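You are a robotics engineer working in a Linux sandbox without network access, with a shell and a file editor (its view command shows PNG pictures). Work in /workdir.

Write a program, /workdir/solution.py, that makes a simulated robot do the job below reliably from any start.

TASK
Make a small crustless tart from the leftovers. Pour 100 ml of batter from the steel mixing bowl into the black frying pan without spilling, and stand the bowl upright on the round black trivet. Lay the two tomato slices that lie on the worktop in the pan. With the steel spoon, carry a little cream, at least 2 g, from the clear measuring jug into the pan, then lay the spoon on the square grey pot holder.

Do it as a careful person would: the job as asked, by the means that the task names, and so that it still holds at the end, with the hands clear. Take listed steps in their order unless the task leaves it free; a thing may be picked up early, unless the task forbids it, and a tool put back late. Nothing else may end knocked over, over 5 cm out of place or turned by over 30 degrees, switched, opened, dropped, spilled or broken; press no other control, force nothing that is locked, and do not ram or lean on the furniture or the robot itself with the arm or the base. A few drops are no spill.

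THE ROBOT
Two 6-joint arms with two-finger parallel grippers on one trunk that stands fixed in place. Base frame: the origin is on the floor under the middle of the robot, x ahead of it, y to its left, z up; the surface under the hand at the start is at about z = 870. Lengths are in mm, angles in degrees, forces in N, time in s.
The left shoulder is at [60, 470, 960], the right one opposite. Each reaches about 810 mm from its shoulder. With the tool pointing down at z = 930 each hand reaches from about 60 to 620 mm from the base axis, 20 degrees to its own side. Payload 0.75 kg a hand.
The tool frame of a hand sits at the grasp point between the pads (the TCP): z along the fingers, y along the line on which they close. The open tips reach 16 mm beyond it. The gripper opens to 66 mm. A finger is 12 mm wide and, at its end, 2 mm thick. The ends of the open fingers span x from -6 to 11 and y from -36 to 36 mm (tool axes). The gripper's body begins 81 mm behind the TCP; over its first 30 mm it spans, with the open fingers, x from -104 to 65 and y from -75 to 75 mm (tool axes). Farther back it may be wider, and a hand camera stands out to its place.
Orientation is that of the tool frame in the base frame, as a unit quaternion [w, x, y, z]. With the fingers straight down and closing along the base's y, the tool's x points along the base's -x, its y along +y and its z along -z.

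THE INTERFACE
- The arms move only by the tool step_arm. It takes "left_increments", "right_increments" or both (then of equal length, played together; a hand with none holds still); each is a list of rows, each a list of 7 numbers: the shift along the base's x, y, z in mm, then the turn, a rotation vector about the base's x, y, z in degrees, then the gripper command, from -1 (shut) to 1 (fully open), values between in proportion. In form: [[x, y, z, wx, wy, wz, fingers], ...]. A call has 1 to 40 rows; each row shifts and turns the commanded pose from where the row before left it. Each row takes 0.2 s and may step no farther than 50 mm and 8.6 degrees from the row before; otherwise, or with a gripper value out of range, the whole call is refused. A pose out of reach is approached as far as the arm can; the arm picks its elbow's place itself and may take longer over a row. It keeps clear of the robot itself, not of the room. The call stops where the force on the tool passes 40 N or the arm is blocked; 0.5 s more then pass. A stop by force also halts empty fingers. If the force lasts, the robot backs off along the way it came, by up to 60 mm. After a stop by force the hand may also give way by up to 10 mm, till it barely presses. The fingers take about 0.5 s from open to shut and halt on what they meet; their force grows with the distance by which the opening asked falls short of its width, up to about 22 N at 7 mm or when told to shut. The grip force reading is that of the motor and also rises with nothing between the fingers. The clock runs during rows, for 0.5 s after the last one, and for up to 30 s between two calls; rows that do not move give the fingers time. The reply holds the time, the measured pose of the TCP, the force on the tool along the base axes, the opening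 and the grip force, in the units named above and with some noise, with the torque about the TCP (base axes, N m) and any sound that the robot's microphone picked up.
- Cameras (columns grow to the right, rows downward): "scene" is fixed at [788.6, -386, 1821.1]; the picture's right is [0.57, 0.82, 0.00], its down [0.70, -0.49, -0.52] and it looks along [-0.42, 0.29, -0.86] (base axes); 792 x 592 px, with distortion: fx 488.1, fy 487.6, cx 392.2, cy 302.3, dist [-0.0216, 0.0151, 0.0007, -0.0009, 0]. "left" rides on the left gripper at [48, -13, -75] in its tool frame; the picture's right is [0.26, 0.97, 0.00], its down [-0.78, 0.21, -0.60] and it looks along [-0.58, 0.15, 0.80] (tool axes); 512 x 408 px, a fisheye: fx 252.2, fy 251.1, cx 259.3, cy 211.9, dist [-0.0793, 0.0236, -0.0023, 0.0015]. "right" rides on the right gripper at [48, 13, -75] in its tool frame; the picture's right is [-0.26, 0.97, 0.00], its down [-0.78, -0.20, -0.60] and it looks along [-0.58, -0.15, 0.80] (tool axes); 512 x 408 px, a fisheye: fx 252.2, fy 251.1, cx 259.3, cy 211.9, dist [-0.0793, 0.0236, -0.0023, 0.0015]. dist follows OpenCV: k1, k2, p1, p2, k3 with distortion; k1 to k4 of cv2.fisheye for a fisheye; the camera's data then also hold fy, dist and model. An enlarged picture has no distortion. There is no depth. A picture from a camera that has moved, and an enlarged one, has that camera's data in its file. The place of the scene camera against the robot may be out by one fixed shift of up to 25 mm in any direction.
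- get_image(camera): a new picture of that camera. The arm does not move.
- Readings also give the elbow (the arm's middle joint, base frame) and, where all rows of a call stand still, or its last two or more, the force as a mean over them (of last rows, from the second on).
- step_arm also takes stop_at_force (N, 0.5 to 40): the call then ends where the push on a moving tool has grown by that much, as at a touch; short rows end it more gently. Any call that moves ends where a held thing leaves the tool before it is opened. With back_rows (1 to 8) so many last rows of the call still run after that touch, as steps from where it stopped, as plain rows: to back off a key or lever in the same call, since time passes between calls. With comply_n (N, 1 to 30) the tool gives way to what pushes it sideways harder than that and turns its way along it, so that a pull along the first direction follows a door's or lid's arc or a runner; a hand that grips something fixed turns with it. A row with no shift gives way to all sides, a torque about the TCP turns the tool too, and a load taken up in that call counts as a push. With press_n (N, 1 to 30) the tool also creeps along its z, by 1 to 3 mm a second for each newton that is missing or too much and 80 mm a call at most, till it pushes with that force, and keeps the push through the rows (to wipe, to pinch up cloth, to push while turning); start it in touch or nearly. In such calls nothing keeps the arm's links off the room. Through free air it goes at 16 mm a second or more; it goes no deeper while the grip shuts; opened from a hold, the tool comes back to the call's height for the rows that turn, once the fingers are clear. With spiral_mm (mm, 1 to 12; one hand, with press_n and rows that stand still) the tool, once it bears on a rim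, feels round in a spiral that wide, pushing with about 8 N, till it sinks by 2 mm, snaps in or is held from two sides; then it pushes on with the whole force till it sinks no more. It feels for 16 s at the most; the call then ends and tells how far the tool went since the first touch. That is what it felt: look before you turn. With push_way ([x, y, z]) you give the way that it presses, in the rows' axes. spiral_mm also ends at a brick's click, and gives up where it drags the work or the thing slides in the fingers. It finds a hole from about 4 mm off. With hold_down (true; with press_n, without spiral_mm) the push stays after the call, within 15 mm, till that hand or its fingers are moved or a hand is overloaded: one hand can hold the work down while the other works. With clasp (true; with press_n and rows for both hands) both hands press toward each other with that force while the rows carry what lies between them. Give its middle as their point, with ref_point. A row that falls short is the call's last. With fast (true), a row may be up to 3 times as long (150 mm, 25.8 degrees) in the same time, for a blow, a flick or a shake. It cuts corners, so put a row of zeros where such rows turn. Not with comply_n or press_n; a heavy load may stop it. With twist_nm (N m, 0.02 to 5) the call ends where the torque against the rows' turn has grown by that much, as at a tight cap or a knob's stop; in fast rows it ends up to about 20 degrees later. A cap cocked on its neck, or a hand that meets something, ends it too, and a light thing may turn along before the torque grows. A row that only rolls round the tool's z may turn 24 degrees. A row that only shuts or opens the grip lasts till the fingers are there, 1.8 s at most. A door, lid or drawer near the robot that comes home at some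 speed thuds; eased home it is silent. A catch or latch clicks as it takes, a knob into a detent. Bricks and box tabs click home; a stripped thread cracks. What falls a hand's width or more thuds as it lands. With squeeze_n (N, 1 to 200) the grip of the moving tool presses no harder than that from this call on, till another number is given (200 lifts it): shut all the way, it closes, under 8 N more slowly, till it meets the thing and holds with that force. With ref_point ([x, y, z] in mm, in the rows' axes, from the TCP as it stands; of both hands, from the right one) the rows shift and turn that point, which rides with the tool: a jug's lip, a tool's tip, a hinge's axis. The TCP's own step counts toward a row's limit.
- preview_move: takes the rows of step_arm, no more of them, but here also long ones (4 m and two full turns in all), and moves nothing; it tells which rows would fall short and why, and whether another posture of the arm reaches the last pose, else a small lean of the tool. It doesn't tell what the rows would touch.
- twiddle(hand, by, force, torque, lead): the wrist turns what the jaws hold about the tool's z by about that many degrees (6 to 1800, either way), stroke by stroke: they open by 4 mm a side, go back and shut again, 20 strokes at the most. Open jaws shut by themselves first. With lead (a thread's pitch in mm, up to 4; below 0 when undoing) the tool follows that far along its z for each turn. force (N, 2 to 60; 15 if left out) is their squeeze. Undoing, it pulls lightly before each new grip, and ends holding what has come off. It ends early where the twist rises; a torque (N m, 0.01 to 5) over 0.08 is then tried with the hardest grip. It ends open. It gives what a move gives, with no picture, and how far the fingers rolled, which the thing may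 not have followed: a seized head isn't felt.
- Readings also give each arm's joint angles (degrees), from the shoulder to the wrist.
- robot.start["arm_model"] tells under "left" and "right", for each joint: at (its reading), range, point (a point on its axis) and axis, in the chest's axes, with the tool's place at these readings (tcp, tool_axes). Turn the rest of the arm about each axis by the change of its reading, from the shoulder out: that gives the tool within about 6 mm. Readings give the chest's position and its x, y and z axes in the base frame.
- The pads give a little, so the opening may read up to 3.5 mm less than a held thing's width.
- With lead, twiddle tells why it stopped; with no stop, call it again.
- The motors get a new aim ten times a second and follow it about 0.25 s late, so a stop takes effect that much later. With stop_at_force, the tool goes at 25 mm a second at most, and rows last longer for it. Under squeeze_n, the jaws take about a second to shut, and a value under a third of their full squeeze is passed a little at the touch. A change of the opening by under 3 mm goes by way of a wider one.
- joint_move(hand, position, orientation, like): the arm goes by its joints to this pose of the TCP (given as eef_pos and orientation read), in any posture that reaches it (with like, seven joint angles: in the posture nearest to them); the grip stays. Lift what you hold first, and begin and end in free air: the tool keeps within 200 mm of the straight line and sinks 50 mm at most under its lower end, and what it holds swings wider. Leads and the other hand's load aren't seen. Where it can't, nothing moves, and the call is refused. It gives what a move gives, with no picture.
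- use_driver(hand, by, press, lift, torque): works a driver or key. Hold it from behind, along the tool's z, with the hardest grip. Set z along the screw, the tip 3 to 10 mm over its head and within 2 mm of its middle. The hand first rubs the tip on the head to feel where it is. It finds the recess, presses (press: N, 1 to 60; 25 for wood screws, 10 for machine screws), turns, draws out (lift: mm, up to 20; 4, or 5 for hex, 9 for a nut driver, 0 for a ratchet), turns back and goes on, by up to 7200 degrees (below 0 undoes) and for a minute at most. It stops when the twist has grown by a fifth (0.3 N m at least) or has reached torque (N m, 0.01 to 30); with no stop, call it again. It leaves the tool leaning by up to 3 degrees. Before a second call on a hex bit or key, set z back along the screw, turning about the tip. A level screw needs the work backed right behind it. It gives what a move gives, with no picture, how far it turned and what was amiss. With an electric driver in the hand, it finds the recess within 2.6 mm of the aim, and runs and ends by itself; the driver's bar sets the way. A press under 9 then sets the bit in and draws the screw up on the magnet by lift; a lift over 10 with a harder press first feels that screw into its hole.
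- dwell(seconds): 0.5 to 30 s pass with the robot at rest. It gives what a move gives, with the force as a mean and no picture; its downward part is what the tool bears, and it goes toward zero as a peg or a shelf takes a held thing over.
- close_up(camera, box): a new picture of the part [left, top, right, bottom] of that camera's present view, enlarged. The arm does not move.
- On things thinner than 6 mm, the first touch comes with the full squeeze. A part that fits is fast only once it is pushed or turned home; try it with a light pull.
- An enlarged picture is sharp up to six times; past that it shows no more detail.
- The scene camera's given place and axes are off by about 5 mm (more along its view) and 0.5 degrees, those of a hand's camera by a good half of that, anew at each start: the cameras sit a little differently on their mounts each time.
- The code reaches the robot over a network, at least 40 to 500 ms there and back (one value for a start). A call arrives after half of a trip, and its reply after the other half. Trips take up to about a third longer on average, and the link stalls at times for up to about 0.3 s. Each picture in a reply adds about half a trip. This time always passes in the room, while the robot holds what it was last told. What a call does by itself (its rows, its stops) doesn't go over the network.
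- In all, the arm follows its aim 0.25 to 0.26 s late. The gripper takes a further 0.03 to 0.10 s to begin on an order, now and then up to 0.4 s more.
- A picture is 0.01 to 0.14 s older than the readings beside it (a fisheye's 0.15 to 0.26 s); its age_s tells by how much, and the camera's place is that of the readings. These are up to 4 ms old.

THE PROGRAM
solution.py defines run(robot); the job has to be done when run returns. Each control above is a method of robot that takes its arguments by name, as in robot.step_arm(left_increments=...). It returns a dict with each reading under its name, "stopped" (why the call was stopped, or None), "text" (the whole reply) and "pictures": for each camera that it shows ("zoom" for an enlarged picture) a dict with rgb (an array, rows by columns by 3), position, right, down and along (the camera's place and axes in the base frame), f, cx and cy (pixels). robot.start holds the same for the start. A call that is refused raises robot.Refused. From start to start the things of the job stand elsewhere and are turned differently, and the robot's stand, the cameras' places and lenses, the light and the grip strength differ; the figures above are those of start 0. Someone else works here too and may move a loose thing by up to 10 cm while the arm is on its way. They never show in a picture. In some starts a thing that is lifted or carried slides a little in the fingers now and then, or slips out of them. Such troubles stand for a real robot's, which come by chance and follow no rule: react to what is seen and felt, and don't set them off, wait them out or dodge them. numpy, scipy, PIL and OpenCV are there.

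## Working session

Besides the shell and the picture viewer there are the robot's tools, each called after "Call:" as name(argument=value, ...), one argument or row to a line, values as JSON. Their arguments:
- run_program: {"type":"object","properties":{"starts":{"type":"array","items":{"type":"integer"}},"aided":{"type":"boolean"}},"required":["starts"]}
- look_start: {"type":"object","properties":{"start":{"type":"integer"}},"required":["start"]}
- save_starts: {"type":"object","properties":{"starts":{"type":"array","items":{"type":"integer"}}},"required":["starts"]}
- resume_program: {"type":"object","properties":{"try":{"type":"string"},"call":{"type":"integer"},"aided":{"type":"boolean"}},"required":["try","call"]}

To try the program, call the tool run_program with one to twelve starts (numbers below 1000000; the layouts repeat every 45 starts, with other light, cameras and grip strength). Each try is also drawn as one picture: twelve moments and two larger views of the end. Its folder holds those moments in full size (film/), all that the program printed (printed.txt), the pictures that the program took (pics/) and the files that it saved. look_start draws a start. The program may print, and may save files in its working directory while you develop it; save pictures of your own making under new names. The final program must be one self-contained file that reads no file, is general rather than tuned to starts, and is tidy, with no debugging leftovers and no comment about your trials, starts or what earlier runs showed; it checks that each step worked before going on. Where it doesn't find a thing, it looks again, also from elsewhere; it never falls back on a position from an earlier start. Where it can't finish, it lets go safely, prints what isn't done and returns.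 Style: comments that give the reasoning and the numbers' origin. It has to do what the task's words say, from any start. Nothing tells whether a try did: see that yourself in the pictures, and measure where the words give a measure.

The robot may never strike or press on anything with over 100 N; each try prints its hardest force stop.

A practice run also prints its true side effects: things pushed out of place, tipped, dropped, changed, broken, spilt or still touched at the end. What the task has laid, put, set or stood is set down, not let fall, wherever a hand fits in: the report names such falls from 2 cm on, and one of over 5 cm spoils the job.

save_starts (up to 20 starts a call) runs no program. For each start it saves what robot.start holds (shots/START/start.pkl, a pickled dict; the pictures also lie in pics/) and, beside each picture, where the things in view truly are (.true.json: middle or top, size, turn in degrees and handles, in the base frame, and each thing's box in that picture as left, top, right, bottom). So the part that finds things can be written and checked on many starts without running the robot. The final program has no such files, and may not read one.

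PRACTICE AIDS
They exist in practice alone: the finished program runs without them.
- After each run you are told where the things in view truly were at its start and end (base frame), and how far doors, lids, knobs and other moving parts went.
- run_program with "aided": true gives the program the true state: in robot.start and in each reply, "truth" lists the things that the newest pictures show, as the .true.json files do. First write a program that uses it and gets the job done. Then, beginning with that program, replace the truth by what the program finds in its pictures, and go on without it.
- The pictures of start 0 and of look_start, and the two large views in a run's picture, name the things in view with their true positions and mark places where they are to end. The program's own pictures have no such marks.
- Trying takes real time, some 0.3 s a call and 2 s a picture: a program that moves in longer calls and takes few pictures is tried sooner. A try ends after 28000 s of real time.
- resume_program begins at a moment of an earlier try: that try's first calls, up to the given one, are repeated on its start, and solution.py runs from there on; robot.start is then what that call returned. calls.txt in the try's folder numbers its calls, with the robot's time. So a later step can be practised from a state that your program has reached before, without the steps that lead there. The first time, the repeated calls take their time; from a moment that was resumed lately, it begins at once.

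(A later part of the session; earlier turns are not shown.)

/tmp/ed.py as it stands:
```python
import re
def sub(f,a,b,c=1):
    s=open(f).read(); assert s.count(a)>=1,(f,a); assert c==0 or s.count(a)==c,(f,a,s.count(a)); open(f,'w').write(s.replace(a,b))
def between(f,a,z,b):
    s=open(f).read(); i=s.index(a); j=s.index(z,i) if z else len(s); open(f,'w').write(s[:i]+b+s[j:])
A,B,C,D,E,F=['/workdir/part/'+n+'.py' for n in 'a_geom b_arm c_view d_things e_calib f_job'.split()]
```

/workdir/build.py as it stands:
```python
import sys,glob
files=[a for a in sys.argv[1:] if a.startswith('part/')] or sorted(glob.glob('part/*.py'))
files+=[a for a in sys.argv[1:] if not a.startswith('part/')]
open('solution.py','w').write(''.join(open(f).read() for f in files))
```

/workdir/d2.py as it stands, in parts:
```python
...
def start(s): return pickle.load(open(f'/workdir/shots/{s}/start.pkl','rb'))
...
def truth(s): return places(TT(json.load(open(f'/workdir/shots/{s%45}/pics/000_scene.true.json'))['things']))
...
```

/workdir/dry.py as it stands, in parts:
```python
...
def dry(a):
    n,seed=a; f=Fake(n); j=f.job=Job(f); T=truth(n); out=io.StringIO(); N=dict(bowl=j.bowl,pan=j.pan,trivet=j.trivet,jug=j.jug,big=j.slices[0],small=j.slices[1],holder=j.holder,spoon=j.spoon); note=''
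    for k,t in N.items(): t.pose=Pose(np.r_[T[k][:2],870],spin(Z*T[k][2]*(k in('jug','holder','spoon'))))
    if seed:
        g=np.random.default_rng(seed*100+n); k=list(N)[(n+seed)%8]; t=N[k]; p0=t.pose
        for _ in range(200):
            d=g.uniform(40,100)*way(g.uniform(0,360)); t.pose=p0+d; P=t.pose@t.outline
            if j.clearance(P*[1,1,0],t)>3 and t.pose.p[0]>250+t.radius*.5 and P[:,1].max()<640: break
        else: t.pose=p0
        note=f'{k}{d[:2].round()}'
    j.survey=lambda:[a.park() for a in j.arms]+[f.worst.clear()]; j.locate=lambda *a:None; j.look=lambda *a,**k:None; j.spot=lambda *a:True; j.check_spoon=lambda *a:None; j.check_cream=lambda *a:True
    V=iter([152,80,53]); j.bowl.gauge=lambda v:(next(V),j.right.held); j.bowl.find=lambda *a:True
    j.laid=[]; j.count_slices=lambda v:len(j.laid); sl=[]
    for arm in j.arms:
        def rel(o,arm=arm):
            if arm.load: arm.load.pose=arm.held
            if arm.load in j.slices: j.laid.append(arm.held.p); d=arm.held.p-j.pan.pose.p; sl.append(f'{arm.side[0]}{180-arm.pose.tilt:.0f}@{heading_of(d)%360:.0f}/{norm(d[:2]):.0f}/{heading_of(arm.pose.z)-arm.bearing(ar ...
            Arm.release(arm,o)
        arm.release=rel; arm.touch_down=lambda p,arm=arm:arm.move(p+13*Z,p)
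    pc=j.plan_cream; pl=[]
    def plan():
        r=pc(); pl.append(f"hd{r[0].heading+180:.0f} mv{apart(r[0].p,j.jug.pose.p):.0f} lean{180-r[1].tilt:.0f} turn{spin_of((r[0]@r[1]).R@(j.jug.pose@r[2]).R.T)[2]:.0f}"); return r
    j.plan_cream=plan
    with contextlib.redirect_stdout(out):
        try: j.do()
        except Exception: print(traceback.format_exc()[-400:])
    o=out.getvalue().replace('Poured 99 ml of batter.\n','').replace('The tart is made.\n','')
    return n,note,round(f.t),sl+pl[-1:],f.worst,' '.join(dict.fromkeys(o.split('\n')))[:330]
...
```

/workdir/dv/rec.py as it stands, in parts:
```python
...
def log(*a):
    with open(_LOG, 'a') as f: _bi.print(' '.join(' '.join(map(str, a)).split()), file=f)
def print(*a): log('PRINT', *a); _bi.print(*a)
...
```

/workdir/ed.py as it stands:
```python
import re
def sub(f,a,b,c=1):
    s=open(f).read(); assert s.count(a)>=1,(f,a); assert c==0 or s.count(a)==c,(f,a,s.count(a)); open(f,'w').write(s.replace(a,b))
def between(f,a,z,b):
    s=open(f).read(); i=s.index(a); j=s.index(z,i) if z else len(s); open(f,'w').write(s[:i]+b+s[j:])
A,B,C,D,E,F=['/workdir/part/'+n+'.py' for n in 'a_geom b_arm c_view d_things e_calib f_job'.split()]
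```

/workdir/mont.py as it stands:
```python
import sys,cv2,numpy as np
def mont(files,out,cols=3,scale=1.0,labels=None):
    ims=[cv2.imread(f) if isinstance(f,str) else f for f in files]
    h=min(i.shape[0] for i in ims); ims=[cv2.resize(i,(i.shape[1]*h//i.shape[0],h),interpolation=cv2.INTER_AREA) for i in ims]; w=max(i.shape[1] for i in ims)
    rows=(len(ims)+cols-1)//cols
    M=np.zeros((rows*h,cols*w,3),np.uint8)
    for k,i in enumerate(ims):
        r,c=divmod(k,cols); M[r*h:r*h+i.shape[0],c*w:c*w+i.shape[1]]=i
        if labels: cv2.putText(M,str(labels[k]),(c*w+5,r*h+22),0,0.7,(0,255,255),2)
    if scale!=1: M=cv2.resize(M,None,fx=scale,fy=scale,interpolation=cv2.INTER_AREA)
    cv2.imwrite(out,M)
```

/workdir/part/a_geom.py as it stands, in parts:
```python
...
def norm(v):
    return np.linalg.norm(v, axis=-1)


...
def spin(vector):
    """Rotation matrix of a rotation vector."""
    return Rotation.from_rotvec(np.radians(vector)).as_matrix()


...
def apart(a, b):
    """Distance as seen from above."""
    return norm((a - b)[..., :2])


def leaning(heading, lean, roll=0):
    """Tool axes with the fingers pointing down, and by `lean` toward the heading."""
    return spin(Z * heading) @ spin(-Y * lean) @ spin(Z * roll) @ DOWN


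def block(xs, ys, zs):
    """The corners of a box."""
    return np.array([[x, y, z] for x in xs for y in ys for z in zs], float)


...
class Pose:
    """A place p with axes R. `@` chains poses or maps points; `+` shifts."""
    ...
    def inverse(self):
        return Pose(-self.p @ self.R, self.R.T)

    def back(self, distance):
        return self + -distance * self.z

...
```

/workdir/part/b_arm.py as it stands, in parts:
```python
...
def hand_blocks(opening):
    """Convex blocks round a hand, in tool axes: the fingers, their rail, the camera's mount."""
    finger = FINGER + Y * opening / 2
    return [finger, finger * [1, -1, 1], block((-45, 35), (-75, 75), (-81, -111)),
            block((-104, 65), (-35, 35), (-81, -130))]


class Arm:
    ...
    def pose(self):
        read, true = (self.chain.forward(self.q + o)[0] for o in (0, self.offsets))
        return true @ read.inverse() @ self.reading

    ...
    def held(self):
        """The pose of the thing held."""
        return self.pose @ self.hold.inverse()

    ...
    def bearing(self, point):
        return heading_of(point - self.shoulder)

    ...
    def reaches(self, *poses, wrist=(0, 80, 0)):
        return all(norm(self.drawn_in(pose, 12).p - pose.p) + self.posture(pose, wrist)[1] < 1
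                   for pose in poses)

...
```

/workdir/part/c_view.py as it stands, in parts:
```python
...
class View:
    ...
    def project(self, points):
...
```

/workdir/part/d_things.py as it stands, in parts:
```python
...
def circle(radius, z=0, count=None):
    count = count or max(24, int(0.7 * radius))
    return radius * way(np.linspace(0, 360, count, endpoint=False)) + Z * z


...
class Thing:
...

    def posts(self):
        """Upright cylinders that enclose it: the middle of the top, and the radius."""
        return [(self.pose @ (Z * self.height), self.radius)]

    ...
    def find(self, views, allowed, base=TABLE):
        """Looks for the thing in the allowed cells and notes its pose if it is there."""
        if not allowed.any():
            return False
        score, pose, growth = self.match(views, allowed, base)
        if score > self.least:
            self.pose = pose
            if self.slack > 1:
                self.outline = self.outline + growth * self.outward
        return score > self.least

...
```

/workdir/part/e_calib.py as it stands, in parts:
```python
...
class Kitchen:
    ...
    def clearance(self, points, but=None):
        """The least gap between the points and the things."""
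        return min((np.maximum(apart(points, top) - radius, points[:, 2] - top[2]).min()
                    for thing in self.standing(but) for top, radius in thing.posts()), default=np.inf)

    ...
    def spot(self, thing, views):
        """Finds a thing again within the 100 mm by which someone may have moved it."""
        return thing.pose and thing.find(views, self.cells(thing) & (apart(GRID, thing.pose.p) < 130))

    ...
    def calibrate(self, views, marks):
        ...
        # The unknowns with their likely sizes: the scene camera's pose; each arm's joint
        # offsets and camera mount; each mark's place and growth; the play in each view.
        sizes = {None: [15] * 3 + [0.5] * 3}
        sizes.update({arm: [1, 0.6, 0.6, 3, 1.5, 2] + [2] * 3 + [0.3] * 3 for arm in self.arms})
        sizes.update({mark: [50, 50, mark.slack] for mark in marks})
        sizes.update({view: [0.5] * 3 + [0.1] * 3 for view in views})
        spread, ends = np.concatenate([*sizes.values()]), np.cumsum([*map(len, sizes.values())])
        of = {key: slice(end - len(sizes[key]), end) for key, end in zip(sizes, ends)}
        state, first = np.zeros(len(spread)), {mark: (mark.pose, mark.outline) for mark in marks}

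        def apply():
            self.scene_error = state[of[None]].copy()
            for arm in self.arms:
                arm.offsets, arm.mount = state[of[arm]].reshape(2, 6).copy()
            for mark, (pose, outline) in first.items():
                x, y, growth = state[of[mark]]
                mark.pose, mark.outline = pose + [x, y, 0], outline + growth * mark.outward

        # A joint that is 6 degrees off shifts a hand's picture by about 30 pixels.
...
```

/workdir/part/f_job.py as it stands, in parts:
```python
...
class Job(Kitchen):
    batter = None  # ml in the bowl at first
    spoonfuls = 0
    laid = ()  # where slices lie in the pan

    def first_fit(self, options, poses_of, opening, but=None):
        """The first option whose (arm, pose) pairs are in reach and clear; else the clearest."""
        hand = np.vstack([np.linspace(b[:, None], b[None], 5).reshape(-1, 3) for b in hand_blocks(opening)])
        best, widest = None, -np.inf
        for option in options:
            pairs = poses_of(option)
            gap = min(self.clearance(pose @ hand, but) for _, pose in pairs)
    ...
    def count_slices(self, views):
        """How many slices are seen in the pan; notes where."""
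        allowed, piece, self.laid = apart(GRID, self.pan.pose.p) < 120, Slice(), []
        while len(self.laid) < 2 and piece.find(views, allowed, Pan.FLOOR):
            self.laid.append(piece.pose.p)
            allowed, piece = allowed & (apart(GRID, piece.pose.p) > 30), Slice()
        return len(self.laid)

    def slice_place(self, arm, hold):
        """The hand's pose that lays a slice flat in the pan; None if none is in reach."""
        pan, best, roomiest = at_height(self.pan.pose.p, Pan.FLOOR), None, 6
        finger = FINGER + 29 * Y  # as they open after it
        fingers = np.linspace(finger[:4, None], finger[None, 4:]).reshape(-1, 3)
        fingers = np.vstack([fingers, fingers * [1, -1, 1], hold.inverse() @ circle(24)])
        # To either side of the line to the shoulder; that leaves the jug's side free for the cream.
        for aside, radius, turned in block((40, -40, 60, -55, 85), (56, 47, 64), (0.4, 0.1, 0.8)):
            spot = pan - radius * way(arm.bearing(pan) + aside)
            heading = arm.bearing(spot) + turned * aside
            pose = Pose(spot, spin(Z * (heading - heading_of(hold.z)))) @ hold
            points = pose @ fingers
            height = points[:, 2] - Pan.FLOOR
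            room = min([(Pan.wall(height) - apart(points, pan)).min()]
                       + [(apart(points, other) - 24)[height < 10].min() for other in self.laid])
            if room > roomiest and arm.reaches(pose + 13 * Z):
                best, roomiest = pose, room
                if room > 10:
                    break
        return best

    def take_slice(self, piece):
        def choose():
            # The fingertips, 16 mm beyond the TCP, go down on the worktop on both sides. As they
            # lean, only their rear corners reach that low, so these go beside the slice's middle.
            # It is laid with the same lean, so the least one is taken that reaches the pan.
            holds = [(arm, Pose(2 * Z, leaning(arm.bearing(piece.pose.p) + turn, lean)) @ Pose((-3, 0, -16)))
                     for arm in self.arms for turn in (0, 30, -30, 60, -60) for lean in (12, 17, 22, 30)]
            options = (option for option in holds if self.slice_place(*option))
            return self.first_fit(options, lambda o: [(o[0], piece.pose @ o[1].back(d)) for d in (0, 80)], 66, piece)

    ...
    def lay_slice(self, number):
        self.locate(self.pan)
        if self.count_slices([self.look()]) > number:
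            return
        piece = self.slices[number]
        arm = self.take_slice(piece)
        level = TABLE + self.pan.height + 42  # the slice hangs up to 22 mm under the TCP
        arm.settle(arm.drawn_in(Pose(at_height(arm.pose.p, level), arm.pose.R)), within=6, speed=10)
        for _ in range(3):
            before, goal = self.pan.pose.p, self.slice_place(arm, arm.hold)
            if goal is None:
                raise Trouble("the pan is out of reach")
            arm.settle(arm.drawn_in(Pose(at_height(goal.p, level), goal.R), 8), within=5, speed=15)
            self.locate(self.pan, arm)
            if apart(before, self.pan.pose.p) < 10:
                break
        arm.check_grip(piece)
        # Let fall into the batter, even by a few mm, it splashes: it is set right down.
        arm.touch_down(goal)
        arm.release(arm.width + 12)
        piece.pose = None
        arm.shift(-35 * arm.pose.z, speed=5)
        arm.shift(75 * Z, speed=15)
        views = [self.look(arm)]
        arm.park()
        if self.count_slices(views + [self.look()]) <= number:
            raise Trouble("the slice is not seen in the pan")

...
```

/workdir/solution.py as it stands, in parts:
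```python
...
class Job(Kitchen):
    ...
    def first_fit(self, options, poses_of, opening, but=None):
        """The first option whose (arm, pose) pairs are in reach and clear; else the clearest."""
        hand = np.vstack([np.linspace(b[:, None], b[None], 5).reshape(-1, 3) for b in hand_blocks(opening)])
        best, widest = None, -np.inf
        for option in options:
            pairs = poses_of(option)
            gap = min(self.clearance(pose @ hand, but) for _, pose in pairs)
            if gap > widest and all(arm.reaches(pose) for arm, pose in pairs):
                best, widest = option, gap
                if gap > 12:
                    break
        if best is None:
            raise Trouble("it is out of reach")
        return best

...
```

```bash
cd /workdir && python - <<'E'
from ed import *
sub(D,'''                self.outline = self.outline + growth * self.outward
''','''                self.grow(growth)
''')
sub(D,'''    def posts(self):
        """Upright''','''    def grow(self, growth):
        self.outline, self.radius = self.outline + growth * self.outward, self.radius + growth

    def posts(self):
        """Upright''')
sub(E,"{mark: (mark.pose, mark.outline) for mark in marks}","{mark: (mark.pose, mark.radius) for mark in marks}")
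sub(E,'''            for mark, (pose, outline) in first.items():
                x, y, growth = state[of[mark]]
                mark.pose, mark.outline = pose + [x, y, 0], outline + growth * mark.outward
''','''            for mark, (pose, radius) in first.items():
                x, y, growth = state[of[mark]]
                mark.pose = pose + [x, y, 0]
                mark.grow(radius + growth - mark.radius)
''')
sub(F,"self.laid.append(piece.pose.p)","self.laid.append(piece)")
sub(F,"laid = ()  # where slices lie in the pan","laid = ()  # the slices seen in the pan")
sub(F,"def slice_place(self, arm, hold):","def slice_place(self, piece, arm, hold):")
sub(F,"self.slice_place(*option)","self.slice_place(piece, *option)")
sub(F,"self.slice_place(arm, arm.hold)","self.slice_place(piece, arm, arm.hold)")
sub(F,"FINGER + 29 * Y","FINGER + (piece.radius + 5) * Y")
sub(F,"hold.inverse() @ circle(24)","hold.inverse() @ piece.outline")
sub(F,"[(apart(points, other) - 24)[height < 10].min() for other in self.laid]","[apart(points[height < 7], other.pose.p).min() - other.radius for other in self.laid]")
sub(F,"(40, -40, 60, -55, 85), (56, 47, 64)","(40, -42, 55, -55, 80), (53, 45, 61)")
sub('dry.py',"j.laid.append(arm.held.p)","j.laid.append(__import__('copy').copy(arm.load))")
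sub('dry.py',"    if seed:\n","    j.slices[0].grow(1.3); j.slices[1].grow(-2.3)\n    if n%2: j.slices.reverse()\n    if seed:\n")
E
time OMP_NUM_THREADS=1 python dry.py 0 "[0,1,3,14,19,20,21,34,36,40]"
```

```text
0  354 ['r17@266/53/16', 'r12@184/53/-17', 'hd77 mv64 lean30 turn-69'] {} 
1  354 ['r17@262/53/16', 'r22@168/46/-22', 'hd82 mv41 lean30 turn-64'] {'lay_spoon:q5': 12} 
3  148 ['r22@259/45/16'] {} Trouble: it is out of reach. Not done: laying the second slice in the pan; carrying cream into the pan; laying the spoon on the pot holder 
14  346 ['r12@269/53/16', 'r12@187/54/-17', 'hd77 mv78 lean30 turn-0'] {} 
19  147 ['r22@259/45/4'] {} Trouble: it is out of reach. Not done: laying the second slice in the pan; carrying cream into the pan; laying the spoon on the pot holder 
20  358 ['r22@259/45/4', 'r22@178/54/-17', 'hd77 mv64 lean36 turn-69'] {} 
21  355 ['r12@266/53/16', 'r22@171/45/-22', 'hd87 mv18 lean30 turn-59'] {} 
34  354 ['r30@266/45/32', 'r17@184/53/-34', 'hd82 mv41 lean30 turn-64'] {} 
36  359 ['r22@259/45/16', 'r22@178/54/-17', 'hd87 mv18 lean42 turn-59'] {'lay_spoon:q5': 7} 
40  353 ['r22@265/45/16', 'l12@177/53/4', 'hd77 mv64 lean30 turn-69'] {} 
real	0m36.810s
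user	1m4.088s
sys	0m0.255s
```

```bash
cd /workdir && python - <<'E'
from ed import *
sub(F,'''        for aside, radius, turned in block((40, -42, 55, -55, 80), (53, 45, 61), (0.4, 0.1, 0.8)):''','''        asides = (45, -45, -35, 35, -25, 25, -60, 60, -80, 80) if self.laid else (45, -45)
        for aside, radius, turned in block(asides, (54, 47, 61, 68), (0.4, 0.1, 0.8)):''')
sub(F,"Pan.FLOOR), None, 6","Pan.FLOOR), None, 5")
sub(F,"for turn in (0, 30, -30, 60, -60) for lean in (12, 17, 22, 30)]","for lean in (12, 17, 22, 28) for turn in (0, -30, 30, -60, 60)]")
sub(F,'''            options = (option for option in holds if self.slice_place(piece, *option))
''','''            options = ((arm, Pose(R=spin(Z * (arm.bearing(piece.pose.p) + turn))) @ hold)
                       for arm, hold in holds if self.slice_place(piece, arm, hold)
                       for turn in (0, -30, 30, -60, 60))
''')
between(F,"            holds = [(arm, Pose(2 * Z, leaning(arm.bearing","            options = (",'''            holds = [(arm, Pose(2 * Z, leaning(0, lean)) @ Pose((-3, 0, -16)))
                     for arm in self.arms for lean in (12, 17, 22, 28)]
''')
E
time OMP_NUM_THREADS=1 python dry.py 0 "[0,1,3,14,19,20,21,34,36,40]"
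cat > dv/x1.py <<'E'


# ---- extra pictures for the cream, and go on after a failed step
def _zoom(j, point, half):
    v = j._scene; c = v.project(np.array([point]))[0]; h = half * v.focal[0] / norm(point - v.camera.p)
    j.robot.close_up(camera='scene', box=[int(x) for x in (*(c - h), *(c + h))])
_look0 = Kitchen.look
def look(self, arm=None, whole=False):
    v = _look0(self, arm, whole=whole)
    if not arm: self._scene = v
    return v
Kitchen.look = look
def check_cream(self):
    _zoom(self, self.right.held @ [94, 0, 10], 75); return True
Job.check_cream = check_cream
_scoop0 = Job.scoop
def scoop(self, foot):
    r = _scoop0(self, foot); check_cream(self); self.look(); self.look(self.left); return r
Job.scoop = scoop
_attempt0 = Job.attempt
def attempt(self, step):
    if not _attempt0(self, step): log('FAILED STEP')
    return True
Job.attempt = attempt
E
python build.py dv/rec.py dv/x1.py
```

```text
0  354 ['r12@271/54/18', 'r12@181/54/-18', 'hd77 mv64 lean30 turn-69'] {} 
1  355 ['r12@267/54/18', 'r12@178/55/-18', 'hd82 mv41 lean30 turn-64'] {'lay_spoon:q5': 12} 
3  345 ['r22@264/47/5', 'r17@195/62/-20', 'hd82 mv48 lean36 turn-0'] {'carry_cream:body': 15} 
14  346 ['r12@274/54/18', 'r12@184/54/-18', 'hd77 mv78 lean30 turn-0'] {} 
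19  357 ['r22@264/47/5', 'r17@195/62/-20', 'hd77 mv64 lean36 turn-69'] {} 
20  358 ['r22@175/47/-4', 'r17@244/62/20', 'hd77 mv64 lean36 turn-69'] {} 
21  354 ['r12@271/54/18', 'r12@181/54/-18', 'hd87 mv18 lean30 turn-59'] {} 
34  355 ['r28@181/47/-36', 'r12@270/54/18', 'hd82 mv41 lean30 turn-64'] {} 
36  359 ['r22@175/48/-4', 'r17@244/62/20', 'hd87 mv18 lean42 turn-59'] {'lay_spoon:q5': 7} 
40  354 ['r22@270/47/18', 'r28@181/48/-36', 'hd77 mv64 lean30 turn-69'] {} 
real	0m25.755s
user	0m42.299s
sys	0m0.307s
```

```bash
cd /workdir && python - <<'E'
from ed import *
sub(F,"for arm in self.arms for lean in (12, 17, 22, 28)]","for lean in (12, 17, 22, 28) for arm in self.arms]")
sub(F,'''        # To either side of the line to the shoulder; that leaves the jug's side free for the cream.
''','''        # The spots lie to either side of the line to the shoulder, but not where the cream will drip.
''')
sub(F,"if room > roomiest and arm.reaches(pose + 13 * Z):","if room > roomiest and spot[1] < pan[1] + 15 and arm.reaches(pose + 13 * Z):")
from d2 import *
j=Job(type('R',(),dict(start=start(34)))()); T=truth(34); j.pan.pose=Pose([490,-30,870]); j.slices[1].pose=Pose([296,21,870]); p=Pose([304,-48,870]); a=j.right
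hand=np.vstack([np.linspace(b[:, None], b[None], 5).reshape(-1, 3) for b in hand_blocks(66)])
for lean in (5,12,17,22,28):
    P=[p@Pose(2*Z,leaning(a.bearing(p.p)+t,lean))@Pose((-3,0,-16)) for t in (0,-30,30,-60,60)]
    print(lean,[(round(j.clearance(x@hand)),a.reaches(x,x.back(80))) for x in P])
E
```

```text
5 [(-2, True), (9, True), (-6, True), (8, True), (-12, True)]
12 [(-1, True), (9, True), (-7, True), (6, True), (-13, True)]
17 [(0, True), (9, True), (-6, True), (5, True), (-14, True)]
22 [(1, True), (9, True), (-6, True), (4, True), (-15, True)]
28 [(5, True), (9, True), (-5, True), (3, True), (-17, True)]
```

```bash
cd /workdir && python - <<'E'
from ed import *
sub(F,"if gap > widest and all(","if gap > widest + 3 and all(")
sub(F,"if gap > 12:","if gap > 10:")
E
time OMP_NUM_THREADS=1 python dry.py 0 "[0,3,17,20,34,40]"; python build.py dv/rec.py dv/x1.py; cp solution.py old/sol_044.py
```

```text
0  354 ['r12@271/54/18', 'r12@181/54/-18', 'hd77 mv64 lean30 turn-69'] {} 
3  345 ['r22@264/47/5', 'r17@195/62/-20', 'hd82 mv48 lean36 turn-0'] {'carry_cream:body': 15} 
17  356 ['r12@267/54/18', 'r12@178/54/-18', 'hd77 mv64 lean30 turn-69'] {} 
20  358 ['r22@175/47/-4', 'r17@244/62/20', 'hd77 mv64 lean36 turn-69'] {} 
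34  354 ['r12@271/54/18', 'r12@181/54/-18', 'hd82 mv41 lean30 turn-64'] {} 
40  355 ['l12@182/61/18', 'r28@260/47/28', 'hd77 mv64 lean30 turn-69'] {} 
real	0m14.519s
user	0m25.070s
sys	0m0.160s
```

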